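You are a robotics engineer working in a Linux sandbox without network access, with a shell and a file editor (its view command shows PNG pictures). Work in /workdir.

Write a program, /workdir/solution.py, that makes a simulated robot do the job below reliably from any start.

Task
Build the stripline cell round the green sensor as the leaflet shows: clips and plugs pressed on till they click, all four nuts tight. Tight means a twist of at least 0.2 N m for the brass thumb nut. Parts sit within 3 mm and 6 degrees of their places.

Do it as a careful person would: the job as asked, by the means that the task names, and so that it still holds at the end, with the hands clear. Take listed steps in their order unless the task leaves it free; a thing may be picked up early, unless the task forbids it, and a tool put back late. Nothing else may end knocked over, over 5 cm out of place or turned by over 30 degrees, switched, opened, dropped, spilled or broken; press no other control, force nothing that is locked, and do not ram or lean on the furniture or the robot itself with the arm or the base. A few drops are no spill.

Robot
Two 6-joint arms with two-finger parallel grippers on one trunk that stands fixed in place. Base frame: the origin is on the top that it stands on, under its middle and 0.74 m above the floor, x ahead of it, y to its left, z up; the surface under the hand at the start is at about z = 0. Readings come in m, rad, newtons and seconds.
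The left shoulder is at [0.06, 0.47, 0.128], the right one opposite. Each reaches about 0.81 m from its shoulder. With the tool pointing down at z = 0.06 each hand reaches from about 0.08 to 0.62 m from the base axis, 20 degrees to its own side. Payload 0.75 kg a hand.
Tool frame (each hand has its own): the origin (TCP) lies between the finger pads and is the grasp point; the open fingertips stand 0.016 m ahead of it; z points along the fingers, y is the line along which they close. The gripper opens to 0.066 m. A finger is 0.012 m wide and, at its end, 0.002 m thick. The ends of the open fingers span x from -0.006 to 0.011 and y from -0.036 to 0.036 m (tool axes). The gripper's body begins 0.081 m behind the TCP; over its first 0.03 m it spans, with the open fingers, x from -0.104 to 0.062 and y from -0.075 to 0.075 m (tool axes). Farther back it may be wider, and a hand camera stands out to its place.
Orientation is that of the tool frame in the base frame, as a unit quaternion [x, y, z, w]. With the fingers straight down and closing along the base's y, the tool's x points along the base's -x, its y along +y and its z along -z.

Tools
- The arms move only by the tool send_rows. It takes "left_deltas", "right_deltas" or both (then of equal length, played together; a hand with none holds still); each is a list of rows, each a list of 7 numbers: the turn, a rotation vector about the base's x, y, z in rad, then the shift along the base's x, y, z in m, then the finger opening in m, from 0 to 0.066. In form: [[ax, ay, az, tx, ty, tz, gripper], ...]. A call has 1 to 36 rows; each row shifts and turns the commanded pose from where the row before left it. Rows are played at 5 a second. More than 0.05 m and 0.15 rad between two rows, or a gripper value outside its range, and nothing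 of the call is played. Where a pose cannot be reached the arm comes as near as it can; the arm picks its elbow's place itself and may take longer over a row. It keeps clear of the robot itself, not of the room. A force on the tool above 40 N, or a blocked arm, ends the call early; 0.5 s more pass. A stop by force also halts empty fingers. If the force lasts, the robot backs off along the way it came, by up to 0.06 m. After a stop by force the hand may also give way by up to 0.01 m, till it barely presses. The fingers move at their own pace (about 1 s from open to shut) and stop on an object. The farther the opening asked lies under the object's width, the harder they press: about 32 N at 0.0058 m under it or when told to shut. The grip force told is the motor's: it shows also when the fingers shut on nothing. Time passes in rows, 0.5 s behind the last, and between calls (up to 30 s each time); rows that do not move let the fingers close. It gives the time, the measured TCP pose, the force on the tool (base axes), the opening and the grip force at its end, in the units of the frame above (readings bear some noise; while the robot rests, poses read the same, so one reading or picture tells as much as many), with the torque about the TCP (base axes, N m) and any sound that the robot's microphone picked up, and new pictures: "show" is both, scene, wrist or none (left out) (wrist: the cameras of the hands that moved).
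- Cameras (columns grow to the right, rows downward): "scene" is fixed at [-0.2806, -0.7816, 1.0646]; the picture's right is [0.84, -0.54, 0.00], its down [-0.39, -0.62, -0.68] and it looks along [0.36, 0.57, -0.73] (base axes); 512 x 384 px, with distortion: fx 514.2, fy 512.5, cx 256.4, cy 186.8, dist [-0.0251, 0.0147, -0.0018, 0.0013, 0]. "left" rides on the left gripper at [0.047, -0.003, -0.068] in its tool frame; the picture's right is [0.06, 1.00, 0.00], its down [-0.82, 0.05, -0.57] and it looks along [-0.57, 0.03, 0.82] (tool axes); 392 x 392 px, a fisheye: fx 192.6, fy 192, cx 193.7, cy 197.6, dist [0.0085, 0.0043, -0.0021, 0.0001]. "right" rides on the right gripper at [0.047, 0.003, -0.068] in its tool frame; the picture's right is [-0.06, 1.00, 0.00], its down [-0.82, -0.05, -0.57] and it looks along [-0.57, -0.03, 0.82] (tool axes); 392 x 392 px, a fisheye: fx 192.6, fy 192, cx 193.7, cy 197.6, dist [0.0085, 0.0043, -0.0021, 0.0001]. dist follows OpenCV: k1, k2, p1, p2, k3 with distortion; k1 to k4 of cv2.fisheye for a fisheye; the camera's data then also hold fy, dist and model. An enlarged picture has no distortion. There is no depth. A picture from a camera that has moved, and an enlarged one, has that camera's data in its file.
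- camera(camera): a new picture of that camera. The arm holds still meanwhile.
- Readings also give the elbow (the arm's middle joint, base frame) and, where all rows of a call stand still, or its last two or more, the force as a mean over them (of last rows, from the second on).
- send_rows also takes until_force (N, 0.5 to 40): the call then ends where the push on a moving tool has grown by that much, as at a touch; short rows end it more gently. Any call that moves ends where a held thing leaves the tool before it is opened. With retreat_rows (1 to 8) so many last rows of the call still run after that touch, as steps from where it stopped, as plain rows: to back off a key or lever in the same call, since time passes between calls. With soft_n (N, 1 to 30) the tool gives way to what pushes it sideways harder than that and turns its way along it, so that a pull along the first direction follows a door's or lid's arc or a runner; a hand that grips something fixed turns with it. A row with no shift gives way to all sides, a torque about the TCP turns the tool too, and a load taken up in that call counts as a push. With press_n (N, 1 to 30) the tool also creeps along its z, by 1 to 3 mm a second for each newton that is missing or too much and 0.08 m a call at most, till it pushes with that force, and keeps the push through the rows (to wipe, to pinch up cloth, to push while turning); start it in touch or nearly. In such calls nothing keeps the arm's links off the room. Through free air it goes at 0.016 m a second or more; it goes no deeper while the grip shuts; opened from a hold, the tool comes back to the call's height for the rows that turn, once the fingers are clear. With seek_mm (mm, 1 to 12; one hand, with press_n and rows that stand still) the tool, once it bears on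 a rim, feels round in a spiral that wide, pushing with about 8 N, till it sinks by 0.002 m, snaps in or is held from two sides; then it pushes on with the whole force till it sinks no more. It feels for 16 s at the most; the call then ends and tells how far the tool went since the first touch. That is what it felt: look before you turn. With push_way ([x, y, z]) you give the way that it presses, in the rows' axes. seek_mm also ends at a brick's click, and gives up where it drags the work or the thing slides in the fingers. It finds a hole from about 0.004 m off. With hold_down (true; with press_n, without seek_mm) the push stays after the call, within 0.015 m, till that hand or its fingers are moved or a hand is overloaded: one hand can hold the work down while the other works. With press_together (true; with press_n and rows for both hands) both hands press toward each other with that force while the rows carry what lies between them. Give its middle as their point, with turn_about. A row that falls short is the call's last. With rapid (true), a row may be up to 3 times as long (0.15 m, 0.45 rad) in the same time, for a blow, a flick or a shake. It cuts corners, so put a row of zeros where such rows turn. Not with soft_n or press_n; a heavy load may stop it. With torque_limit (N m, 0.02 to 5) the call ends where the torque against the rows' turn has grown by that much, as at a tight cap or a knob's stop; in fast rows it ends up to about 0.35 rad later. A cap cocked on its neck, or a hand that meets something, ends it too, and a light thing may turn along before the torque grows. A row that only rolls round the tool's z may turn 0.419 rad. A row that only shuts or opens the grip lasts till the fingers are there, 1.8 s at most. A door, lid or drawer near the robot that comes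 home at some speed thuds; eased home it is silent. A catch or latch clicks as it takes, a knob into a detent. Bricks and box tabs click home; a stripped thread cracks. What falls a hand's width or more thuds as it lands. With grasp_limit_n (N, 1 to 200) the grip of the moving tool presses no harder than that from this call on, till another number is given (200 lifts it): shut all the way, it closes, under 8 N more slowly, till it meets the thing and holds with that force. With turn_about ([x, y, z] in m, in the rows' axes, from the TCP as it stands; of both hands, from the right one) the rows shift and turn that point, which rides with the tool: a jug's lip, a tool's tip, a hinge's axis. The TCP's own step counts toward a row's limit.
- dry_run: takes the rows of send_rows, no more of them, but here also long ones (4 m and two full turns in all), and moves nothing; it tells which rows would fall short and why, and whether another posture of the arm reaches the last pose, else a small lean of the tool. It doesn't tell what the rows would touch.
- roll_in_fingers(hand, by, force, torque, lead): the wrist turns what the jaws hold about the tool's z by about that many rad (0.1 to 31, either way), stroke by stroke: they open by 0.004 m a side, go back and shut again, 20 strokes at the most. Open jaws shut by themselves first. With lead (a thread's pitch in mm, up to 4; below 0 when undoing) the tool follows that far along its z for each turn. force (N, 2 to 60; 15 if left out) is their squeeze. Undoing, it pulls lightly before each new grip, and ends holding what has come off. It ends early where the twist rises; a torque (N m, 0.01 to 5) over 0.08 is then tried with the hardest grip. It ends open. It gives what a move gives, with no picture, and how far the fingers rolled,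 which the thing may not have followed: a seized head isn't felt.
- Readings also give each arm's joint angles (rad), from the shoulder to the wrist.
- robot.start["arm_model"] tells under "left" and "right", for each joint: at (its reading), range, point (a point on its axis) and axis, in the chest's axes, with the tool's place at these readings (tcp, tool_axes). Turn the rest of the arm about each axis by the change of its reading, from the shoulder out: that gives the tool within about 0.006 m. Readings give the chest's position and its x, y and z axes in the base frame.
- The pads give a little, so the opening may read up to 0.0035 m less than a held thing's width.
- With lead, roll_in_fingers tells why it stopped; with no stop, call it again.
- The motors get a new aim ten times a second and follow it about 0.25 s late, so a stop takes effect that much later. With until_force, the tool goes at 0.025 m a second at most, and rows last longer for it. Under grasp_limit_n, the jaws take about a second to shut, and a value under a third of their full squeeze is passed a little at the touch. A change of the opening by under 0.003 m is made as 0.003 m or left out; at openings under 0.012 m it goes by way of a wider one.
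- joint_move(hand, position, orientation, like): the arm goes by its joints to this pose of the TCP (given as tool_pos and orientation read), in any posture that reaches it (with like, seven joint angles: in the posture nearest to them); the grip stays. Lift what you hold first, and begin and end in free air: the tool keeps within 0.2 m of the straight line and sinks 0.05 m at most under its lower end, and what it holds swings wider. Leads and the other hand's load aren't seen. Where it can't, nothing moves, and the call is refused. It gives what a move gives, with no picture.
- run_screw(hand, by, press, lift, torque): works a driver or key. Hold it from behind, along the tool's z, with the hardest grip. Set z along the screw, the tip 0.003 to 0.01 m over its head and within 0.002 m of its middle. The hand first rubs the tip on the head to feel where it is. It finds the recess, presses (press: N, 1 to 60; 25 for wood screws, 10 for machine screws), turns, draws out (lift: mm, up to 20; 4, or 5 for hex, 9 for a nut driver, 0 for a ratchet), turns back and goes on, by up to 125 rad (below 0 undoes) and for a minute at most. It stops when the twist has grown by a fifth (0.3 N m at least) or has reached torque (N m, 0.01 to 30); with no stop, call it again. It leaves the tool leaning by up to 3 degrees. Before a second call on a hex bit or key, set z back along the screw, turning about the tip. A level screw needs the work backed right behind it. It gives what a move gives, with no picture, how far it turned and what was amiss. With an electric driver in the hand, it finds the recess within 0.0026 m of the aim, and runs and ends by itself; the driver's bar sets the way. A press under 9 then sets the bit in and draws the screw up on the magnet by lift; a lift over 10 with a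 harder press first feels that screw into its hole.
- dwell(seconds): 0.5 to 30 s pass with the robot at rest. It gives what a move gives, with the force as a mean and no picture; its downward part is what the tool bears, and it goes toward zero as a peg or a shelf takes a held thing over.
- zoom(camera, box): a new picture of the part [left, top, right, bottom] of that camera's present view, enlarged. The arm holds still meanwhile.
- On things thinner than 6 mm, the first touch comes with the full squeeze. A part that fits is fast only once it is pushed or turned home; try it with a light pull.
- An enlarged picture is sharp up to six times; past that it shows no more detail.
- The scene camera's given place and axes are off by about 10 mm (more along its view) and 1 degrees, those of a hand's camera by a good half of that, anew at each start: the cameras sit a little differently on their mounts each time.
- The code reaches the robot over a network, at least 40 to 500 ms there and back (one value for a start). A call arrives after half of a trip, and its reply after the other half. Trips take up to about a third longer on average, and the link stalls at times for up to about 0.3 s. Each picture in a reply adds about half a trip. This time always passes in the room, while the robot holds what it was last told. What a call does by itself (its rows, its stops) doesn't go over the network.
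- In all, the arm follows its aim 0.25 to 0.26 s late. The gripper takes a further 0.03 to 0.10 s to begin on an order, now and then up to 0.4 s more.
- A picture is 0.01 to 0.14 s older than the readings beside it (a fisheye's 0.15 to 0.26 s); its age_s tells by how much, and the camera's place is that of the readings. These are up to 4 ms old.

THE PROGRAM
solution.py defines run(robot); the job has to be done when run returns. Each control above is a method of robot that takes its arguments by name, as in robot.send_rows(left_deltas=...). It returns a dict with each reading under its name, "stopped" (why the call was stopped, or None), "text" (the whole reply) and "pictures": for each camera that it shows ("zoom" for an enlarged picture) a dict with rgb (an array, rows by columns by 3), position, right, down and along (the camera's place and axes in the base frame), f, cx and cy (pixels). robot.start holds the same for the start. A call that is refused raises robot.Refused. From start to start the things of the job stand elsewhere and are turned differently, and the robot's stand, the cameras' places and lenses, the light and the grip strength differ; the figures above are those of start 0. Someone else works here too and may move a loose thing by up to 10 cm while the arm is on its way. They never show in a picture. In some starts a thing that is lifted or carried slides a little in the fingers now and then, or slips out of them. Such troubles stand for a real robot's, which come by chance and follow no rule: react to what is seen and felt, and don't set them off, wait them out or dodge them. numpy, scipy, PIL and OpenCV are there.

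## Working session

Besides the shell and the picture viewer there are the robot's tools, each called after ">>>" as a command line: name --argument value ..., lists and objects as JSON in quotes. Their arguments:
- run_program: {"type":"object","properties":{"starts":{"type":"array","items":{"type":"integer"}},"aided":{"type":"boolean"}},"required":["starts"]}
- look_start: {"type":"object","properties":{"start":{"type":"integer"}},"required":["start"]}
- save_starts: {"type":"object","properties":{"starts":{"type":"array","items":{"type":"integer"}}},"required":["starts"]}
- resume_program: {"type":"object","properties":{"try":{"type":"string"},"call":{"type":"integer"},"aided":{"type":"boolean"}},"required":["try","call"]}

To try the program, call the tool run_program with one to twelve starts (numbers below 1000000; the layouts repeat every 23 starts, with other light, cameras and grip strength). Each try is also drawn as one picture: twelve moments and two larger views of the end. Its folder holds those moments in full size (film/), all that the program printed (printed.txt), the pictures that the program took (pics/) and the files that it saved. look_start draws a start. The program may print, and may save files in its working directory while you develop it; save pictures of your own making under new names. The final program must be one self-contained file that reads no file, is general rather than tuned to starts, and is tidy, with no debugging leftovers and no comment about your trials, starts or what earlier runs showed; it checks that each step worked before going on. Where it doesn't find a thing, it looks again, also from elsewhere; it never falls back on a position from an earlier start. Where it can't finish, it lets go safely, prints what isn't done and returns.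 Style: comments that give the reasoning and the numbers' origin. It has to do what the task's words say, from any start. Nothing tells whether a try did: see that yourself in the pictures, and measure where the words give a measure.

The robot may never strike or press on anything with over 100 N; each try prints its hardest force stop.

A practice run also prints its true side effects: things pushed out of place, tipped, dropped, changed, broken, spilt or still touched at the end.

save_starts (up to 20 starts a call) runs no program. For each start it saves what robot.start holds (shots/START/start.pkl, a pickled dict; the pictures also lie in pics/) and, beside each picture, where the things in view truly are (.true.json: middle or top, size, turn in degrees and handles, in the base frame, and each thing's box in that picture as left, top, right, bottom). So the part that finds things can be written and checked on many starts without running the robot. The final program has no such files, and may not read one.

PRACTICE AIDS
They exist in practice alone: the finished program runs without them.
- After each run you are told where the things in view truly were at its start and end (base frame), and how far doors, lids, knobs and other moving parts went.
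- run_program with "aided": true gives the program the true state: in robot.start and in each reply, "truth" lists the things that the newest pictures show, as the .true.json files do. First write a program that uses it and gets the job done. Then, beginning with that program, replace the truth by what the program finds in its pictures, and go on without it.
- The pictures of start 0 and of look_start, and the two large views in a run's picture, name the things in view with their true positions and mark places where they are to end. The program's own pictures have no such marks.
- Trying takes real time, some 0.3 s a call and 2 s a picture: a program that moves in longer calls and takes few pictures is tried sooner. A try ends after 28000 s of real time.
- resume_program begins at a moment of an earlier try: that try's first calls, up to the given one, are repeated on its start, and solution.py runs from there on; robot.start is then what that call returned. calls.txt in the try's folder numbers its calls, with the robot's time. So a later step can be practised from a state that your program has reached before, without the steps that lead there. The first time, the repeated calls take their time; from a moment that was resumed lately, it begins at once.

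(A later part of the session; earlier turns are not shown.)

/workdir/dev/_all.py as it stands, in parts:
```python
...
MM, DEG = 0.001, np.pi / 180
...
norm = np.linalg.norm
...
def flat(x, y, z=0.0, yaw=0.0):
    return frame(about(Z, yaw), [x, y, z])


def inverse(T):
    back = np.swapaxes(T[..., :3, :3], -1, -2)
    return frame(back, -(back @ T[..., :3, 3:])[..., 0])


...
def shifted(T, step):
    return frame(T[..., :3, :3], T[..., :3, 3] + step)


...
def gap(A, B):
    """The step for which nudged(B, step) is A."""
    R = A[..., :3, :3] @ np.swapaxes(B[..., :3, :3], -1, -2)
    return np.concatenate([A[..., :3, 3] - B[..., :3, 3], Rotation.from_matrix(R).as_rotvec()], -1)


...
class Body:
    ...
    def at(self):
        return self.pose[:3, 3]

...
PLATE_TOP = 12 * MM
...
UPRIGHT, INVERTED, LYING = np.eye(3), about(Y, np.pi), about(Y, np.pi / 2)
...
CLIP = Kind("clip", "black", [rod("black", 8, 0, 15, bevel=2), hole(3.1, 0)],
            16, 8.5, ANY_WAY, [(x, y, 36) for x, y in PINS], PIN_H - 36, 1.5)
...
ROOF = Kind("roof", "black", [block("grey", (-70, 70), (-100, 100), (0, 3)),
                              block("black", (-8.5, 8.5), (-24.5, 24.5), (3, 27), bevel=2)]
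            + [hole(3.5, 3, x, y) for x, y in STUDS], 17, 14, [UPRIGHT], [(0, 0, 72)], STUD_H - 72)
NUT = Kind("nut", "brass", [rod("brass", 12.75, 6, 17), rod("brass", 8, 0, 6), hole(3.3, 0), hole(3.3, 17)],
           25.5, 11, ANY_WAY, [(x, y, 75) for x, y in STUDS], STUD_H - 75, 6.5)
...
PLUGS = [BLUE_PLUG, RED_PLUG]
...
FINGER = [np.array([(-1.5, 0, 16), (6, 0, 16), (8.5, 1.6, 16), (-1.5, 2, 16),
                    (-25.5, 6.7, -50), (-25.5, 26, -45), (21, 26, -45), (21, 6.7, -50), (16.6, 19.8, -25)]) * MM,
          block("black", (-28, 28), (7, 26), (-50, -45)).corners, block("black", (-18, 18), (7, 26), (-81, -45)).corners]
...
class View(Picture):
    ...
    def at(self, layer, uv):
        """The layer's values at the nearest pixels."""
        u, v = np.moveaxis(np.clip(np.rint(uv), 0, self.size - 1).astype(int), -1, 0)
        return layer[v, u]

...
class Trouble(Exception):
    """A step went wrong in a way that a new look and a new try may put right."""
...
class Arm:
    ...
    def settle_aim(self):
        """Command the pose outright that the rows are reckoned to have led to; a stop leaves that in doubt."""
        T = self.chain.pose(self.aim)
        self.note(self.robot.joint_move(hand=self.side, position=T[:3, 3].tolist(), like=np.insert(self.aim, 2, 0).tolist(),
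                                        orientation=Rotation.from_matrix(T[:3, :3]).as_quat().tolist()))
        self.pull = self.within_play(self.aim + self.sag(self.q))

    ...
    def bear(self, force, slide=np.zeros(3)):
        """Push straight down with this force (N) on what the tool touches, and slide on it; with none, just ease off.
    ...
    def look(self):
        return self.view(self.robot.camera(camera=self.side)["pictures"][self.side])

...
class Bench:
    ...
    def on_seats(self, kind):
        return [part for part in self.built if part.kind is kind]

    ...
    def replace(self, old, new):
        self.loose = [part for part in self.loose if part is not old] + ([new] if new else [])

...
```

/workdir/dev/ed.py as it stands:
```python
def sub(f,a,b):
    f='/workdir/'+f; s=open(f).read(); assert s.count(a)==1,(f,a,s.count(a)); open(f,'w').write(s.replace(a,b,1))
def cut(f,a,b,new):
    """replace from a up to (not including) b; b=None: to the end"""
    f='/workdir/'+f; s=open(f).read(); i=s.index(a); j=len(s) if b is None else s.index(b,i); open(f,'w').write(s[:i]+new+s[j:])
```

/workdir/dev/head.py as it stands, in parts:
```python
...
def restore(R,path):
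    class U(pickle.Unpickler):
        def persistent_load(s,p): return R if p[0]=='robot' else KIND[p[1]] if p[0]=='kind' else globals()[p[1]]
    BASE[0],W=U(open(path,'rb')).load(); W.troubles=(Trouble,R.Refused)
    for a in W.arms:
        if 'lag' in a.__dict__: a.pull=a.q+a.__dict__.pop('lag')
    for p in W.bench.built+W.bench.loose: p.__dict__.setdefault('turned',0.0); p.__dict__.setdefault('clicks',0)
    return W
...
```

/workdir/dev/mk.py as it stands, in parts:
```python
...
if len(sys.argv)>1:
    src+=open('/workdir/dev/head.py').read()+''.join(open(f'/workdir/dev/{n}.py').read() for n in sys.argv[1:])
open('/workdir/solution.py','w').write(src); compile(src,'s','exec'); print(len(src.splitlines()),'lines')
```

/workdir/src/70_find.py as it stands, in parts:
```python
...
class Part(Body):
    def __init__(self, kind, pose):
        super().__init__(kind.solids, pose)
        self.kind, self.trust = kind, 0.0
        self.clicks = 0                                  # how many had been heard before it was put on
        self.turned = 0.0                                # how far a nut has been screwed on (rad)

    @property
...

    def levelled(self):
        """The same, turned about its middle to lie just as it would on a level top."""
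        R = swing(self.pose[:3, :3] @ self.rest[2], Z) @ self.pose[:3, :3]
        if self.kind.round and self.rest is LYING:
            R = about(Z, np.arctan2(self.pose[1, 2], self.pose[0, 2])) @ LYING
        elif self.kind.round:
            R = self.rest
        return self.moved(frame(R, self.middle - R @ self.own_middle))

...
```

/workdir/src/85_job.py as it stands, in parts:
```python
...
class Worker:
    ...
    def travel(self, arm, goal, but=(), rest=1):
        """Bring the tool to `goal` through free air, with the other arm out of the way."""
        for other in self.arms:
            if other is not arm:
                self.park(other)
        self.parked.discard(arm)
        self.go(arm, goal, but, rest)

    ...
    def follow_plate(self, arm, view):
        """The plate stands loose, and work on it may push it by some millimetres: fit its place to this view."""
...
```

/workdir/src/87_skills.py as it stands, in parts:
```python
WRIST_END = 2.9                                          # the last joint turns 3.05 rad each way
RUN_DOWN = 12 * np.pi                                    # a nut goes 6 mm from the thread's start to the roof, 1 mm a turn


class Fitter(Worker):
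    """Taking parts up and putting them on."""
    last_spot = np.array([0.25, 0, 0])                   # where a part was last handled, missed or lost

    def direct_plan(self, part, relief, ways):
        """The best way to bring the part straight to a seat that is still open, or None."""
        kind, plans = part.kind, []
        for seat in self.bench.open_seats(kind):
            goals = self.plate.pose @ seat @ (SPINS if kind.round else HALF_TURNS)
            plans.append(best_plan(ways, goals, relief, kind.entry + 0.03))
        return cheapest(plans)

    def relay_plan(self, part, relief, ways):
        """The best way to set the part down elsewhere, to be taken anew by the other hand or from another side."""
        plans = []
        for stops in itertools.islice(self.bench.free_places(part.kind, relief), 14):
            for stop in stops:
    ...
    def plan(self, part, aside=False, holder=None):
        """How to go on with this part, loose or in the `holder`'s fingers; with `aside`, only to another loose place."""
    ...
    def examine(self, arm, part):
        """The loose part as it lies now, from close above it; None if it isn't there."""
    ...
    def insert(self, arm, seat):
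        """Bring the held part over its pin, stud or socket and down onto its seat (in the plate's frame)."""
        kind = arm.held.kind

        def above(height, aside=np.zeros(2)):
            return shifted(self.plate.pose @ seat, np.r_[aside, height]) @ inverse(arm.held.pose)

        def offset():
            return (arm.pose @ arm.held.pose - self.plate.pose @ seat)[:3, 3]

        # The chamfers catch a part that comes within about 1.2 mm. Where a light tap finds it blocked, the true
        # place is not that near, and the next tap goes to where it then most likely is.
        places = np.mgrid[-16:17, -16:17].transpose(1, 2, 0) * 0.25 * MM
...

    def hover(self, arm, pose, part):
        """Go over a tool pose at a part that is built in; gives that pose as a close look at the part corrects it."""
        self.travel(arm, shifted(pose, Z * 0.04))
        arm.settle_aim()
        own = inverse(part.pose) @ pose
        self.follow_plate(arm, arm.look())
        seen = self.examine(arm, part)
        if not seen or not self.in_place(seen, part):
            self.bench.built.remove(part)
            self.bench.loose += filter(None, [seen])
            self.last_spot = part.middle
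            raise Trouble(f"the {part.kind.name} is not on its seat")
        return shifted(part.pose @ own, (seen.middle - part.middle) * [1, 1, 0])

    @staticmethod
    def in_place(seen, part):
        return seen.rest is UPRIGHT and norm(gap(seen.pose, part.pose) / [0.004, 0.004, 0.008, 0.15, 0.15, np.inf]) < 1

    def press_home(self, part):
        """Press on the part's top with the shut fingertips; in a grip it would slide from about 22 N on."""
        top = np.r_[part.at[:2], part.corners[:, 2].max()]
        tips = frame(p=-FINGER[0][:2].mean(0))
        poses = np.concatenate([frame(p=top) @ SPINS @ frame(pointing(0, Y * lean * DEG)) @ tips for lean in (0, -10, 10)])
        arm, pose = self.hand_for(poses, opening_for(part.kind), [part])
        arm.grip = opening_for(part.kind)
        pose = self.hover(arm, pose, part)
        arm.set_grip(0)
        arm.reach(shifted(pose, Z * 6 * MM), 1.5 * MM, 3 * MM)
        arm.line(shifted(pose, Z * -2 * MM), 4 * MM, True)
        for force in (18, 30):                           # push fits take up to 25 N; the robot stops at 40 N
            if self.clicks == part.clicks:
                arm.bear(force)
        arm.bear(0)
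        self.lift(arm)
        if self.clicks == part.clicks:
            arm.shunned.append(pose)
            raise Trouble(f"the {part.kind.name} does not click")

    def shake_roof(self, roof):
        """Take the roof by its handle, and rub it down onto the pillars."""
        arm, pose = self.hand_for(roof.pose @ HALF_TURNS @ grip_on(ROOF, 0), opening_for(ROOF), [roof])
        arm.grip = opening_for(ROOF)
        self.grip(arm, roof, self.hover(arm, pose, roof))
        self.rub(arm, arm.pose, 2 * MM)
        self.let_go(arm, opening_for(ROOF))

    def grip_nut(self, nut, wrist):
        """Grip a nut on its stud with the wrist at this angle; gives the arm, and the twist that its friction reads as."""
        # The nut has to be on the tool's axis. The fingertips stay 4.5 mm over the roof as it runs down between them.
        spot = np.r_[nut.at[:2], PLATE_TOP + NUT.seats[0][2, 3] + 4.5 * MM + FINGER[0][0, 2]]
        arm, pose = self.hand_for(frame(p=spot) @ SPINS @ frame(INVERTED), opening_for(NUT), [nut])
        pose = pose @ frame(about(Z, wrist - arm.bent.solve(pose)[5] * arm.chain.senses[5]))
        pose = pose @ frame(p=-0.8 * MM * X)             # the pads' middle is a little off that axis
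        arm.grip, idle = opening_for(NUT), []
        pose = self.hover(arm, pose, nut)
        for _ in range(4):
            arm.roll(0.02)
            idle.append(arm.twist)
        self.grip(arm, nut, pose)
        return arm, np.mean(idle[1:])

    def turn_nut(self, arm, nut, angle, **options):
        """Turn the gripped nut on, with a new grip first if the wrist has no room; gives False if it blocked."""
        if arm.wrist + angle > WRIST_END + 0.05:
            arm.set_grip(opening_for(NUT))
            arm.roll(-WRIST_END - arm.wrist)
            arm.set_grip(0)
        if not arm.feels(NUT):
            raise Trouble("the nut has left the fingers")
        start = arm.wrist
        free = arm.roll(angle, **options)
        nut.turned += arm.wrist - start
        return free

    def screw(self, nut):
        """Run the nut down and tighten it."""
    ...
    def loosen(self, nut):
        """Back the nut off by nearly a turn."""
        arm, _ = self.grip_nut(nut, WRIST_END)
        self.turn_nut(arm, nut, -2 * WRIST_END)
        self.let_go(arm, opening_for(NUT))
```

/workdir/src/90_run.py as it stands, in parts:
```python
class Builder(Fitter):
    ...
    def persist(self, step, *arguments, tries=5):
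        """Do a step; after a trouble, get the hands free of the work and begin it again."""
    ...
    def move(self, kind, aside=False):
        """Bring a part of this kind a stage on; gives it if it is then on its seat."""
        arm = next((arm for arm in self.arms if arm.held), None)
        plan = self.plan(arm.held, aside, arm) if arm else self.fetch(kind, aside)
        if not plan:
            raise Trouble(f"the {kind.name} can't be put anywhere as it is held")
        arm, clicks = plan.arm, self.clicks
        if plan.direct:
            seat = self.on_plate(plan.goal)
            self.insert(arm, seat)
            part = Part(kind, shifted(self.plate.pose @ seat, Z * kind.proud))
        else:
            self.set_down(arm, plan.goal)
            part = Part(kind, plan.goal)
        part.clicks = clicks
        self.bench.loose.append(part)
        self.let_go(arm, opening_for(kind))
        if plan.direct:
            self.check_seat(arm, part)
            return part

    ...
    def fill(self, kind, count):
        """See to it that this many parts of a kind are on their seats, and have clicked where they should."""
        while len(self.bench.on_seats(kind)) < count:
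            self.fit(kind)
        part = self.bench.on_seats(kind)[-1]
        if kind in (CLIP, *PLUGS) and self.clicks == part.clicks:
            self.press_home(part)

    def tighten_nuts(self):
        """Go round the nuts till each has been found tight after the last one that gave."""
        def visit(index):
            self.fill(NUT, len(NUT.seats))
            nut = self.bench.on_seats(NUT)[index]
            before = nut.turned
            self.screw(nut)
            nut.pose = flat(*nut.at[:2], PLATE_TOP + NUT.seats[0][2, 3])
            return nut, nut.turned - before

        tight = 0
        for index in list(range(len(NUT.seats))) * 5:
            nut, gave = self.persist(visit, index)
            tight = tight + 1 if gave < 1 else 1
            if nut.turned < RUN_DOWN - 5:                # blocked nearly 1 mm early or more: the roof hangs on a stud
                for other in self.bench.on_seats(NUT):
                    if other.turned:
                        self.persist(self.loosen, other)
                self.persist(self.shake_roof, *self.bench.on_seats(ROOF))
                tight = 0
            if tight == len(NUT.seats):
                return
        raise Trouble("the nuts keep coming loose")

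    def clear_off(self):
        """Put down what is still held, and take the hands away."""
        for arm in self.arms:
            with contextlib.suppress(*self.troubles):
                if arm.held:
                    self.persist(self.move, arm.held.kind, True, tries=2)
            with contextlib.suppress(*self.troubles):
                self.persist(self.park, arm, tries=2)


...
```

```bash
cd /workdir && cat src/75_bench.py src/80_plan.py && cat dev/ed.py
```

```text
# ---------------------------------------------------------------------------------------------
# What stands where

class Relief:
    """The height of everything over the bench, on a grid. Whatever clears it can also come straight down there."""
    CELL, CORNER, SHAPE = 2 * MM, np.array([-0.25, -0.65]), (560, 650)

    def __init__(self, heights, bodies):
        self.heights, self.widened = heights.astype(np.float32), {}
        eye = 1000 * Z                                   # so far up that its rays are as good as parallel
        for body in bodies:
            (i0, j0), (i1, j1) = (self.cells(bound(body.corners, 0)) for bound in (np.min, np.max))
            rays = unit(self.points(np.mgrid[i0:i1 + 1, j0:j1 + 1].transpose(1, 2, 0)) - eye)
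            patch = self.heights[i0:i1 + 1, j0:j1 + 1]
            np.maximum(patch, eye[2] + cast([body], eye, rays)[0] * rays[..., 2], out=patch)

    @classmethod
    def of(cls, bodies):
        return cls(np.zeros(cls.SHAPE), bodies)

    @classmethod
    def cells(cls, points):
        return np.clip(np.rint((points[..., :2] - cls.CORNER) / cls.CELL), 0, np.subtract(cls.SHAPE, 1)).astype(int)

    @classmethod
    def points(cls, cells):
        return np.concatenate([cls.CORNER + cls.CELL * cells, np.zeros_like(cells[..., :1])], -1)

    def top(self, points, margin=0.0):
        """The greatest height within `margin` of each point."""
        n = int(round(margin / self.CELL))
        if n not in self.widened:
            self.widened[n] = cv2.dilate(self.heights, cv2.getStructuringElement(cv2.MORPH_ELLIPSE, (2 * n + 1,) * 2))
        i, j = np.moveaxis(self.cells(points), -1, 0)
        return self.widened[n][i, j]

    def clears(self, points, aside, above):
        return (points[..., 2] > self.top(points, aside) + above).all(-1)


class Bench:
    """The plate, the parts that are known, and the trays and rests that they lie on and between."""
    # Trays and rests are of wood and 12 mm high at most; nothing else that is no part is as high as 28 mm.
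    WOOD_HEIGHT, OTHER_HEIGHT = 12 * MM, 28 * MM

    def __init__(self, plate):
        self.plate, self.easel, self.pegs = plate, [], []
        self.loose, self.built, self.phantoms = [], [], []      # phantoms: finds that a close look did not bear out
        self.floor = np.full(np.array(Relief.SHAPE) // 2, np.inf)
        self.cached = None
        self.tried = []

    def set_easel(self, foot):
        self.easel, self.cached = [Body(EASEL, foot), Body(WALL, foot)], None

    @property
    def cell(self):
        return [self.plate] + self.built

    def move_plate(self, seen):
        """Put the plate, and all that is built on it, flat on the bench where it was seen."""
        change = flat(*seen[:2, 3], PLATE_TOP, yaw_of(seen)) @ inverse(self.plate.pose)
        for body in self.cell:
            body.pose = change @ body.pose
        self.cached = None

    def bodies(self, but=()):
        every = [self.plate] + STAND + self.easel + self.pegs + self.built + self.loose
        return [body for body in every if body not in but]

    def supports(self):
        """The tops that a part could have fallen on."""
        return [self.plate] + [part for part in self.built + self.loose if part.kind.large]

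    def missing(self, kind):
        return len(kind.seats) - sum(part.kind is kind for part in self.loose + self.built)

    def lying(self, kind):
        return [part for part in self.loose if part.kind is kind]

    def on_seats(self, kind):
        return [part for part in self.built if part.kind is kind]

    def open_seats(self, kind):
        return [seat for seat in kind.seats
                if not any(norm(part.at - (self.plate.pose @ seat)[:3, 3]) < 0.02 for part in self.on_seats(kind))]

    def replace(self, old, new):
        self.loose = [part for part in self.loose if part is not old] + ([new] if new else [])

    def map_floor(self, views):
        """Where any view shows the bench top, nothing stands on it; where it shows wood, nothing high does."""
        points = Relief.points(2 * np.indices(self.floor.shape).transpose(1, 2, 0) + 0.5)
        # A part that has only now been found may have been mapped as some unknown thing before.
        self.floor[(Relief.of(self.loose).top(points, 6 * MM) > 0) & (self.floor > 0)] = np.inf
        for view in views:
            near = view.near(points)
            uv = view.project(points[near])
            odds = view.at(view.odds, uv)
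            height = np.where(odds[:, TABLE] > 0.5, 0, np.where(odds[:, WOOD] > 0.3, self.WOOD_HEIGHT, self.OTHER_HEIGHT))
            hidden = view.at(ndimage.binary_dilation(self.mask(view)), uv) | ~view.shows(uv)
            self.floor[near] = np.minimum(self.floor[near], np.where(hidden, np.inf, height))
        self.cached = None

    def relief(self, but=()):
        if self.cached is None:
            # Thin lines are only shadows and blur. What was never seen is taken to be like the nearest that was.
            unseen = np.isinf(self.floor)
            floor = np.where(unseen, 0, self.floor)
            floor = np.maximum(ndimage.grey_opening(floor, 4), ndimage.grey_opening(np.minimum(floor, self.WOOD_HEIGHT), 2))
            nearest = floor[tuple(ndimage.distance_transform_edt(unseen, return_distances=False, return_indices=True))]
            floor = np.where(unseen, np.minimum(nearest, self.WOOD_HEIGHT), floor)
            self.cached = Relief(np.kron(floor, np.ones((2, 2))), [self.plate] + STAND + self.easel).heights
        relief = Relief(self.cached, [body for body in self.pegs + self.built + self.loose if body not in but])
        for part in but:                                 # what seems a little higher than its bottom is what it lies on
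            (i0, j0), (i1, j1) = Relief.cells(part.middle + np.outer([-1, 1], [part.radius + 0.03] * 3))
            patch = relief.heights[i0:i1, j0:j1]
            patch[(patch > part.bottom) & (patch < part.bottom + 7 * MM)] = part.bottom
        return relief

    def free_places(self, kind, relief):
        """Spot by spot, from its seats outward, the ways in which a part could be set down on the bare bench."""
        stable = [rest for rest in kind.rests if rest is LYING or rest is UPRIGHT and kind not in PLUGS]
        stops = [stop.set_on(np.zeros(3)) for stop in postures(kind, stable, 30)]
        footprints = apply(np.array([stop.pose for stop in stops]), kind.points)
        spots = np.mgrid[0.1:0.55:0.02, -0.42:0.43:0.02, 0:1].reshape(3, -1).T
        seats = np.mean([(self.plate.pose @ seat)[:3, 3] for seat in self.open_seats(kind)], 0)
        used = []
        for spot in spots[np.argsort(norm(spots - seats, axis=1))]:
            if all(norm(spot - other) > 0.07 for other in used):
                bare = relief.top(footprints + spot, 0.008 if kind.large else 0.024).max(1) < 2 * MM
                if bare.mean() > (0 if kind.large else 0.9):
                    used.append(spot)
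                    yield [stop.set_on(spot) for stop, fits in zip(stops, bare) if fits]

    def mask(self, view, but=()):
        known = self.bodies(but)
        if view.masked[0] != known:
            view.masked = known, view.covered(known, 1)
        return view.masked[1]

    def leads(self, views, kind, rests, supports, slack):
        """Guesses at a part of this kind, from the views that are at most `slack` times as far from it as the nearest."""
        def distance(view, spots):
            uv = view.project(spots)
            return np.where(view.shows(uv, 20) & ~view.at(self.mask(view, supports), uv), norm(spots - view.eye, axis=-1), 1)
        found = []
        for view in views:
            spots = view.on_level(view.grid[::8, ::8] + 3.5, 0.02)
            nearest = np.min([distance(other, spots) for other in views], 0)
            near = view.near(spots) & (norm(spots - view.eye, axis=-1) < slack * nearest)
            near &= np.abs(spots[..., 1]) < 0.52         # the bench ends at 0.57
            unknown = self.mask(view, supports)
            where = np.kron(near, np.ones((8, 8), bool)) & ~unknown
            found += guesses(view, kind, rests, where, unknown, supports, self.WOOD_HEIGHT / (1 if kind.large else 3))
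        return sorted((lead for lead in found if lead[0] > 0.3), key=lambda lead: -lead[0])

    def search(self, views, kind, rests, supports=(), slack=1.15):
        """Find what is missing of this kind: guessed from one view, and borne out by the others."""
        leads, doubtful = self.leads(views, kind, rests, supports, slack) if self.missing(kind) else [], []
        for _ in range(40):
            if not leads or not self.missing(kind):
                break
            guess, others = leads[0][1], self.bodies()
            here = [lead for lead in leads if norm(lead[1].middle[:2] - guess.middle[:2]) < 0.6 * guess.radius]
            leads = [lead for lead in leads if lead not in here]
            shown = witnesses(views, guess, others)
            if shown and self.possible(guess, shown[0]) and colours_agree(shown, guess, others) > 0.35:
                part = best_fit(shown, here, others)
                self.tried.append((part, here[0][0], len(shown)))
                if self.possible(part, shown[0]):
                    (self.loose if part.trust > 0.55 and len(shown) > 1 else doubtful).append(part)
        for part in sorted(doubtful, key=lambda part: -part.trust):
            if part.trust > 0.3 and self.missing(kind) and not self.taken(part):
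                self.loose.append(part)

    def possible(self, part, view):
        """Whether the part could be there: on the bench and not beyond its edge, where no known part stands."""
        ring = view.project(apply(flat(*part.middle[:2]), SPINS[:, :3, 0] * (part.radius + 0.02)))
        ground = view.at(view.odds, ring[view.shows(ring) & ~view.at(self.mask(view), ring)])[:, [TABLE, WOOD]]
        return ground.sum() >= 0.5 * len(ground) - 1 and not self.taken(part)

    def taken(self, part):
        """Whether a known part already stands there, or one of its kind was looked for there in vain."""
        known = self.loose + self.built + [other for other in self.phantoms if other.kind is part.kind]
        return any(norm(part.middle - other.middle) < 0.4 * (part.kind.width + other.kind.width) for other in known)


# ---------------------------------------------------------------------------------------------
# Choosing grips and ways

PAD = np.array([3, 0, 11]) * MM                          # where the pads, which toe in, bear on a part
SPINS = frame(about(Z, np.arange(24) * 15 * DEG))
HALF_TURNS = SPINS[::12]
STEEPEST = 56 * DEG                                      # farther from upright, the hand's cameras meet the bench


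def lean_of(T):
    return np.arccos(np.clip(-T[..., 2, 2], -1, 1))


def grip_on(kind, tilt):
    """The tool's pose in the part's frame: closing across it, and tilted about that line from above its top."""
    across = about(Z, 0 if kind.round else np.pi / 2)
    return frame(across @ about(Y, np.pi + tilt), Z * kind.hold) @ frame(p=-PAD)


def spins_of(part):
    """The turns about its own axis that leave the part as it is, and the line across it level."""
    return SPINS if part.kind.round and part.rest is not LYING else HALF_TURNS


def opening_for(kind):
    return kind.width + 10 * MM


def pose_costs(arm, poses, relief, opening, rise):
    """How awkward each tool pose is, coming down from `rise` above it (inf: it can't be done)."""
    q = arm.bent.solve(np.stack([poses, shifted(poses, Z * rise)]))
    room = arm.room(q).min(0)
    costs = np.full(len(poses), np.inf)
    chosen = np.flatnonzero((room > 0) & (lean_of(poses) < STEEPEST))
    chosen = chosen[relief.clears(arm.link_points(q[0, chosen]), 0.05, 0.04)]
    slim, bulky = (apply(poses[chosen], points) for points in hand_points(opening))
    # The robot won't bring a hand nearer than about 0.11 m to its own shoulder's axis.
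    extra = np.zeros(len(poses))
    extra[chosen] = (np.maximum(0.125 - norm(bulky[..., :2] - arm.chain.shoulder[:2], axis=-1).min(-1), 0) / 0.011) ** 2
    for failed in arm.shunned:
        extra += 3 * (norm(gap(poses, failed) / np.repeat([0.02, 25 * DEG], 3), axis=-1) < 1)
    for aside, penalty in ((2, 2.0), (4, 0.8), (8, 0.25), (14, 0)):
        clear = relief.clears(slim, aside * MM, 1 * MM) & relief.clears(bulky, (aside + 6) * MM, (4 + aside) * MM)
        chosen, slim, bulky = chosen[clear], slim[clear], bulky[clear]
        costs[chosen] = penalty
    return costs + extra + 1.5 * lean_of(poses) ** 2 + 1.5 * np.maximum(0.25 - room, 0) + 0.1 * np.abs(q[0] - arm.q).max(1)


class Plan:
    """An arm takes the part, spun about its own axis by `spin`, with the tool at `grip`, and brings it to `goal`.

    That is a seat if the plan is `direct`, and else a place on the bench.
    """

    def __init__(self, cost, arm, part, spin, grip, goal):
        self.cost, self.arm, self.part, self.spin, self.grip, self.goal = cost, arm, part, spin, grip, goal
        self.direct = True

    @property
    def start(self):
        return (self.part.levelled() if self.part.kind.round else self.part).pose @ self.spin

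    @property
    def pick(self):
        return self.start @ self.grip


def cheapest(plans):
    return min(filter(None, plans), key=lambda plan: plan.cost, default=None)


def ways_to_take(arms, part, relief):
    """For each arm and tilt of the grip, the best way to take the part, as plans without a goal."""
    kind, ways = part.kind, []
    pose = (part.levelled() if kind.round else part).pose
    spins = spins_of(part)
    for tilt in (np.arange(-140, 141, 10) if kind.round else np.arange(-30, 31, 10)) * DEG:
        poses = pose @ spins @ grip_on(kind, tilt)
        if lean_of(poses).min() > STEEPEST:
            continue
        if kind is not STRIP:                            # only the strip, on its rest, can be reached round
            lowest = apply(poses, FINGER[0][:3])[..., 2].min(1)
            poses = shifted(poses, np.outer(np.maximum(part.bottom + 2.2 * MM - lowest, 0), Z))
        for arm in arms:
            costs = pose_costs(arm, poses, relief, opening_for(kind), 0.05)
            best = costs.argmin()
            if np.isfinite(costs[best]):
                ways.append(Plan(costs[best], arm, part, spins[best], inverse(pose @ spins[best]) @ poses[best], None))
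    return sorted(ways, key=lambda way: way.cost)


def best_plan(ways, goals, relief, rise):
    """The best of these ways that also brings the part to one of the goals, or None."""
    best = None
    for way in ways:
        if best and way.cost > best.cost:
            break
        costs = way.cost + pose_costs(way.arm, goals @ way.grip, relief, opening_for(way.part.kind), rise)
        if costs.min() < (best.cost if best else np.inf):
            best = Plan(costs.min(), way.arm, way.part, way.spin, way.grip, goals[costs.argmin()])
    return best


def route(arm, goal, relief, load):
    """Joint angles that lead to the tool pose `goal`: straight up, across and straight down. None if there are none."""
    points = np.vstack([*hand_points(max(arm.grip, arm.width)), load])
    points = points[np.unique(points // 0.008, axis=0, return_index=True)[1]]

    tightest = min(-0.1, arm.room(arm.q) - 0.02)

    def clear(q, margin):
        there = apply(arm.bent.pose(q), points)
        high = there[..., 2].min(-1) > 2.5 * margin      # over the parts that may not be where they were seen
        return high & (arm.room(q) > tightest) & relief.clears(there, margin, margin) \
            & relief.clears(arm.link_points(q), 0.04 + margin, 0.03 + margin)

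    def ladder(T):
        q = arm.solve(shifted(T, np.outer(np.arange(12) * 0.02, Z)))
        return q[:1 + np.cumprod(arm.room(q[1:]) > 0).sum()]

    def detours(a, b):
        yield []
        middle = (a + b) / 2
        for radius, height in ((0.35, 0.2), (0.45, 0.2), (0.3, 0.26), (0.22, 0.18)):
            spot = arm.chain.shoulder * [1, 1, 0] + about(Z, middle[0] * arm.chain.senses[0]) @ [radius, 0, height]
            yield [np.r_[arm.solve(frame(pointing(0), spot))[:5], middle[5]]]

    up, down = ladder(arm.pose), ladder(goal)
    for margin in (0.024, 0.014, 0.008):
        free_up, free_down = (np.flatnonzero(clear(steps, margin)) for steps in (up, down))
        paths = []
        for higher in range(0, 9, 2) if len(free_up) and len(free_down) else ():
            i, j = (free[min(higher, len(free) - 1)] for free in (free_up, free_down))
            paths += [(i, j, arm.joint_path([up[i], *via, down[j]])) for via in detours(up[i], down[j])]
        for i, j, across in sorted(paths, key=lambda path: path[0] + path[1] + len(path[2])):
            if clear(np.linspace(np.vstack([up[i], across[:-1]]), across, 3)[1:].reshape(-1, 6), margin).all():
                # The arm cuts corners, so it waits a row at each.
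                return np.vstack([up[1:i + 1], up[i:i + 1][:i], across, down[:j + 1][::-1][:j and None]])
    return None
def sub(f,a,b):
    f='/workdir/'+f; s=open(f).read(); assert s.count(a)==1,(f,a,s.count(a)); open(f,'w').write(s.replace(a,b,1))
def cut(f,a,b,new):
    """replace from a up to (not including) b; b=None: to the end"""
    f='/workdir/'+f; s=open(f).read(); i=s.index(a); j=len(s) if b is None else s.index(b,i); open(f,'w').write(s[:i]+new+s[j:])
```

```bash
cd /workdir && cat > tmp/e.py <<'EOF'
import sys; sys.path.insert(0,'dev')
from ed import *
f='src/87_skills.py'
sub(f,'''RUN_DOWN = 12 * np.pi                                    # a nut goes 6 mm from the thread's start to the roof, 1 mm a turn
''','''RUN_DOWN = 12 * np.pi                                    # a nut goes 6 mm from the thread's start to the roof, 1 mm a turn
ROOF_TOP = PLATE_TOP + NUT.seats[0][2, 3]
''')
cut(f,'    def hover(self, arm, pose, part):','    def press_home','''    def hover(self, arm, pose, part):
        """Go over a tool pose at a part that is built in; gives that pose as a close look at the part corrects it."""
        self.travel(arm, shifted(pose, Z * 0.04))
        arm.settle_aim()
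        own = inverse(part.pose) @ pose
        self.follow_plate(arm, arm.look())
        seen = self.examine(arm, part)
        if seen and seen.sits_at(part.pose):
            return shifted(part.pose @ own, (seen.middle - part.middle) * [1, 1, 0])
        if part.turned > np.pi:                          # it can't have left its thread
            return part.pose @ own
        self.bench.built.remove(part)
        self.bench.replace(part, seen)
        self.last_spot = part.middle
        raise Trouble(f"the {part.kind.name} is not on its seat")

''')
sub(f,'''            if self.clicks == part.clicks:
                arm.bear(force)''','''            if not self.clicked:
                arm.bear(force)''')
sub(f,'''        if self.clicks == part.clicks:
            arm.shunned''','''        if not self.clicked:
            arm.shunned''')
sub(f,'''        # The nut has to be on the tool's axis. The fingertips stay 4.5 mm over the roof as it runs down between them.
        spot = np.r_[nut.at[:2], PLATE_TOP + NUT.seats[0][2, 3] + 4.5 * MM + FINGER[0][0, 2]]
''','''        # The nut has to be on the tool's axis, and the fingertips 5.5 mm over the roof in the end. As the nut runs
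        # down between them, it draws them along by 0.4 of its way.
        spot = np.r_[nut.at[:2], ROOF_TOP + 5.5 * MM + 0.4 * (nut.at[2] - ROOF_TOP) + FINGER[0][0, 2]]
''')
sub(f,'''        nut.turned += arm.wrist - start
''','''        nut.turned += arm.wrist - start
        nut.pose = flat(*nut.at[:2], ROOF_TOP + NUT.proud * max(1 - nut.turned / RUN_DOWN, 0))
''')
sub(f,'''    last_spot = np.array([0.25, 0, 0])                   # where a part was last handled, missed or lost
''','''    last_spot = np.array([0.25, 0, 0])                   # where a part was last handled, missed or lost
    earlier_clicks = 0                                   # how many had been heard when the last part was put on

    @property
    def clicked(self):
        return sum(arm.clicks for arm in self.arms) > self.earlier_clicks
''')
sub(f,'''        kind = arm.held.kind

        def above''','''        kind, self.earlier_clicks = arm.held.kind, sum(arm.clicks for arm in self.arms)

        def above''')
sub('src/85_job.py','''    @property
    def clicks(self):
        return sum(arm.clicks for arm in self.arms)

''','')
f='src/70_find.py'
sub(f,'''        self.clicks = 0                                  # how many had been heard before it was put on
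        self.turned = 0.0                                # how far a nut has been screwed on (rad)
''','''        self.turned, self.tight = 0.0, False             # how far a nut has been screwed on (rad), and with what result
''')
sub(f,'''    def levelled(self):''','''    def sits_at(self, seat):
        """Whether it is on this seat: off its pin, stud or socket it would be 10 mm aside or more, or have toppled."""
        return self.rest is UPRIGHT and norm(gap(self.pose, seat) / [0.008, 0.008, 0.008, 0.15, 0.15, np.inf]) < 1

    def levelled(self):''')
f='src/90_run.py'
sub(f,'arm, clicks = plan.arm, self.clicks','arm = plan.arm')
sub(f,'''        part.clicks = clicks
''','')
sub(f,'''        part = self.bench.on_seats(kind)[-1]
        if kind in (CLIP, *PLUGS) and self.clicks == part.clicks:
            self.press_home(part)
''','''        if kind in (CLIP, *PLUGS) and not self.clicked:
            self.press_home(self.bench.on_seats(kind)[-1])
''')
cut(f,'    def tighten_nuts(self):','    def clear_off','''    def tighten_next(self):
        """Tighten the nut that has the farthest to go; gives False if none is left."""
        self.fill(NUT, len(NUT.seats))
        nuts = self.bench.on_seats(NUT)
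        nut = min(nuts, key=lambda nut: (nut.tight, nut.turned))
        if nut.tight:
            return False
        before = nut.turned
        self.screw(nut)
        if nut.turned - before > 1:                      # it may have drawn the roof away from under the others
            for other in nuts:
                other.tight = False
        nut.tight = nut.turned > RUN_DOWN - 5
        if not nut.tight:                                # blocked nearly 1 mm early or more: the roof hangs on a stud
            for other in nuts:
                if other.turned:
                    self.loosen(other)
            self.shake_roof(*self.bench.on_seats(ROOF))
        return True

    def tighten_nuts(self):
        """Go round the nuts till each has been found tight after the last one that gave."""
        if all(self.persist(self.tighten_next) for _ in range(20)):
            raise Trouble("the nuts keep coming loose")

''')
sub('dev/head.py',"p.__dict__.setdefault('clicks',0)","p.__dict__.setdefault('tight',False)")
EOF
python tmp/e.py && python dev/mk.py spies m2
```

```text
2356 lines
```

>>> resume_program --try "037_start1" --call 421

```text
start 1: the program ran to its end; ended at 1269 s after 473 calls; force stops 0; side effects: none; picture: runs/041_start1/film.png
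truly, at the start (base frame, m): pillar middle [0.386, 0.239, 0.044], turned 175.0 degrees; pillar middle [0.382, 0.187, 0.044], turned 175.0 degrees; pillar middle [0.334, 0.243, 0.044], turned 175.0 degrees; pillar middle [0.33, 0.191, 0.044], turned 175.0 degrees; white insulator middle [0.521, 0.109, 0.017], turned 115.0 degrees; white insulator middle [0.342, 0.344, 0.017], turned 37.0 degrees; green sensor middle [0.067, -0.294, 0.009], turned -16.0 degrees; copper strip middle [0.457, 0.115, 0.013], turned -90.0 degrees; cell roof middle [0.469, -0.118, 0.026], turned -87.0 degrees; brass thumb nut middle [0.412, -0.262, 0.009], turned -84.0 degrees; brass thumb nut middle [0.347, -0.357, 0.009], turned -26.0 degrees; brass thumb nut middle [0.227, -0.226, 0.017], turned 180.0 degrees; brass thumb nut middle [0.479, -0.298, 0.009], turned -114.0 degrees; contact clip middle [0.255, 0.304, 0.008], turned 100.0 degrees; contact clip middle [0.167, 0.324, 0.008], turned 15.0 degrees; blue attenuator middle [0.252, -0.276, 0.033], turned 53.0 degrees
truly, at the end (base frame, m): pillar middle [0.339, -0.072, 0.048], turned 180.0 degrees; white insulator middle [0.283, -0.11, 0.029], turned 53.0 degrees; white insulator middle [0.282, 0.07, 0.029], turned 24.0 degrees; copper strip middle [0.282, -0.02, 0.047], turned -90.0 degrees; cell roof middle [0.282, -0.02, 0.097], turned -90.0 degrees; brass thumb nut middle [0.227, -0.073, 0.095], turned -96.0 degrees; brass thumb nut middle [0.338, 0.032, 0.095], turned 46.0 degrees; brass thumb nut middle [0.226, 0.031, 0.095], turned 118.0 degrees; brass thumb nut middle [0.339, -0.072, 0.095], turned -133.0 degrees; contact clip middle [0.282, 0.07, 0.056], turned 55.0 degrees; contact clip middle [0.283, -0.11,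 0.056], turned -162.0 degrees; blue attenuator middle [0.281, 0.12, 0.04], turned 102.0 degrees; red load middle [0.284, -0.16, 0.035], turned -98.0 degrees; coaxial plug holder middle [0.35, -0.27, 0.007], turned -90.0 degrees; brass nut board middle [0.253, -0.252, 0.004], turned -90.0 degrees; cell parts board middle [0.304, 0.221, 0.01], turned -94.0 degrees
8 *11 *26 24 26 34 33 38 43
[716]   seen nut r [ 0.3 -0.1  1.1  0.   0.1] 0.62 U 88.05
[728] screw [ 0.34 -0.07] 38.46 38.53 6 8 10 6 40 42
[733]   seen nut r [ 0.4 -0.2  1.5 -0.   0. ] 0.62 U 88.48
[747] screw [ 0.22 -0.08] 38.62 38.76 9 6 8 8 6 28 38 43
[752]   seen nut r [ 0.1 -0.6  1.2 -0.1  0.3] 0.6 U 88.09
[767] screw [0.22 0.03] 38.75 39.05 9 13 6 4 1 8 *52 48
[767] CP blue0 1071 1185
[774] hunt blue plug [([0.25, -0.279, 0.035], 'U', 0.56)]
[777]   seen blue plug r [ 0.2 -0.1 -0.7 -2.4  0.8] 0.64 U 10.54
[777] take blue plug r to [0.14 0.22] 4.31 50 40 [0.251, -0.278, 0.035]
[786]   held [-1.4 -0.1 -1.6 -0.2] [0.58, 0.57] w 15.4
[796]   seen blue plug l [  3.5  -2.1   0.7   0.7 180. ] 0.84 L 0.5
[796] take blue plug l direct 2.09 40 50 [0.143, 0.198, 0.01]
[805]   held [-0.   0.5 -0.8  2.7] [0.52, 0.52] w 15.6
[806]   plate [0.1 0.7 0. ] [0.69 0.69 0.69] trim [ 0.   0.1  0.3 -0.2  0.2  0.1] 0.67
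[808]     at [ 0.6 -0.3  5.9] [-0.4  5.5 11.9]
[809]     bear 7 [-0. -0. -1.] [ 0.5 -0.4  4.9] [ 2.1 -0.2 11.4]
[810]     at [ 0.5 -1.   4.6] [-6.7  9.9 11. ]
[811]     at [ 0.3 -2.   4.5] [-4.9  8.3 10.8]
[816]   seen blue plug l [ 0.2  0.4  3.4  3.2 -4. ] 0.7 U 21.43
[821]   seen blue plug l [ 0.4 -0.6  4.6  2.2 -3.6] 0.59 U 22.66
[825]     bear 18 [-2.9 -0.4 -0.9]  [-0.3 -2.6 22.9]
[826]     bear 30 [-2.3  0.2 -0.6]  [ 3.1 -6.6 33. ]
Trouble: the blue plug does not click
[828] TROUBLE above
[835]   seen blue plug l [ 0.  -0.6  3.6  1.2 -7.3] 0.64 U 21.54
[839]     bear 18 [ 0.5  1.7 -0.7]  [ 3.  -1.3 21.2]
[840]     heard: snap
[840]     bear 30 [ 0.8  4.5 -3.9]  [ 5.3 -5.4 34.4]
[842] CP red0 1188 1349
[846]   seen red plug r [ 2.1  1.   1.3 -2.1 -2.8] 0.82 L 1.44
[846] take red plug r to [ 0.15 -0.25] 3.77 40 40 [0.187, -0.347, 0.011]
[854]   held [ 0.3  0.5 -1.6 -4.2] [0.77, 0.77] w 16.1
[863]   seen red plug r [  -3.5    3.3    3.1   87.2 -157.4] 0.8 L 2.77
[863] take red plug r direct 2.08 40 50 [0.137, -0.237, 0.012]
[871]   held [ 0.5  0.3  0.3 -3.1] [0.74, 0.52] w 15.6
[872]   plate [0.3 2.1 0.3] [0.74 0.74 0.74] trim [ 0.1  1.  -0.4 -0.2  0.5  0.1] 0.72
[874]     at [0.  0.4 5.6] [-3.2 -3.7 11.6]
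[875]     bear 7 [ 0.2  0.1 -0.7] [0.2 0.4 4.9] [1.2 1.2 9.4]
[876]     at [0.1 2.3 4.2] [-7.9 -8.  12.1]
[877]     at [-0.1  2.8  4.2] [-7.  -9.5  9.8]
[882]   seen red plug r [-0.1  0.1  3.5 -4.9  5.6] 0.82 U 21.35
[887]   seen red plug r [-0.1  1.1  3.9 -3.8  5.4] 0.83 U 21.8
[891]     heard: snap
[891]     bear 18 [-1.4 -2.6 -3.5]  [-0.2  0.6 20.3]
```

```bash
cd /workdir && head -40 runs/041_start1/printed.txt | cut -c1-330
```

```text
[425]   seen roof r [-0.  -0.2  2.8 -1.9  0. ] 0.74 U 83.46
[429]     bear 7 [ 1.5 -0.3 -2.2]  [-9.1 -6.3  8.7]
[430]     bear 7 [-1.5 -0.1  0.4]  [10.7  7.2 12.6]
[431]     bear 7 [-0.1  1.3 -0.3]  [ -2.8 -12.6   9.4]
[432]     bear 7 [ 0.1 -1.4 -0.2]  [ 5.7 17.   9.6]
[433]     bear 7 [-0.3  0.6  0.1]  [-1.8 -9.8 10.1]
[441]   seen nut r [ 0.1 -0.4  1.1 -0.  -0.4] 0.59 U 94.52
[503] screw [ 0.34 -0.07] 0.0 38.46 8 6 8 11 [2]11 [1]12 [0]7 [0]8 [0]13 [0]17 10 15 *10 *12 *12 *9 *8 *9 *14 *9 *9 *11 *7 *7 *9 *10 *14 *16 *22 29 30 33 38 33 38 42
[509]   seen nut r [ 0.5 -0.3  0.9 -0.  -0.5] 0.59 U 94.34
[568] screw [ 0.23 -0.08] 0.0 38.62 9 5 7 10 [2]13 [2]8 [1]16 [1]12 [1]7 [0]11 12 13 *12 *11 *9 *14 *9 *11 *10 *9 *11 *9 *10 *8 *8 *12 *6 *10 *18 *18 *36 39
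[574]   seen nut r [ 0.1 -1.3  0.9 -0.1 -0.7] 0.61 U 94.31
[640] screw [0.22 0.03] 0.0 38.75 8 9 9 10 [4]12 [4]9 [4]11 [4]12 [4]8 [4]6 14 9 *12 *9 *10 *10 *8 *8 *12 *11 *12 *7 *11 *12 *12 *9 *8 *11 *12 *24 24 23 29 33 35 36 34 45 39
[646]   seen nut l [-0.1  0.3  0.4  0.1 -0.2] 0.6 U 93.84
[710] screw [0.34 0.03] 0.0 39.0 10 10 10 11 [2]13 [1]12 [2]12 [2]9 [2]9 [3]10 13 14 *8 *10 *7 *7 *11 *7 *7 *16 *14 *11 *13 *9 *13 *12 *11 *8 *8 *8 *11 *26 24 26 34 33 38 43
[716]   seen nut r [ 0.3 -0.1  1.1  0.   0.1] 0.62 U 88.05
[728] screw [ 0.34 -0.07] 38.46 38.53 6 8 10 6 40 42
[733]   seen nut r [ 0.4 -0.2  1.5 -0.   0. ] 0.62 U 88.48
[747] screw [ 0.22 -0.08] 38.62 38.76 9 6 8 8 6 28 38 43
[752]   seen nut r [ 0.1 -0.6  1.2 -0.1  0.3] 0.6 U 88.09
[767] screw [0.22 0.03] 38.75 39.05 9 13 6 4 1 8 *52 48
[767] CP blue0 1071 1185
[774] hunt blue plug [([0.25, -0.279, 0.035], 'U', 0.56)]
[777]   seen blue plug r [ 0.2 -0.1 -0.7 -2.4  0.8] 0.64 U 10.54
[777] take blue plug r to [0.14 0.22] 4.31 50 40 [0.251, -0.278, 0.035]
[786]   held [-1.4 -0.1 -1.6 -0.2] [0.58, 0.57] w 15.4
[796]   seen blue plug l [  3.5  -2.1   0.7   0.7 180. ] 0.84 L 0.5
[796] take blue plug l direct 2.09 40 50 [0.143, 0.198, 0.01]
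[805]   held [-0.   0.5 -0.8  2.7] [0.52, 0.52] w 15.6
[806]   plate [0.1 0.7 0. ] [0.69 0.69 0.69] trim [ 0.   0.1  0.3 -0.2  0.2  0.1] 0.67
[808]     at [ 0.6 -0.3  5.9] [-0.4  5.5 11.9]
[809]     bear 7 [-0. -0. -1.] [ 0.5 -0.4  4.9] [ 2.1 -0.2 11.4]
[810]     at [ 0.5 -1.   4.6] [-6.7  9.9 11. ]
[811]     at [ 0.3 -2.   4.5] [-4.9  8.3 10.8]
[816]   seen blue plug l [ 0.2  0.4  3.4  3.2 -4. ] 0.7 U 21.43
[821]   seen blue plug l [ 0.4 -0.6  4.6  2.2 -3.6] 0.59 U 22.66
[825]     bear 18 [-2.9 -0.4 -0.9]  [-0.3 -2.6 22.9]
[826]     bear 30 [-2.3  0.2 -0.6]  [ 3.1 -6.6 33. ]
Trouble: the blue plug does not click
[828] TROUBLE above
[835]   seen blue plug l [ 0.  -0.6  3.6  1.2 -7.3] 0.64 U 21.54
```

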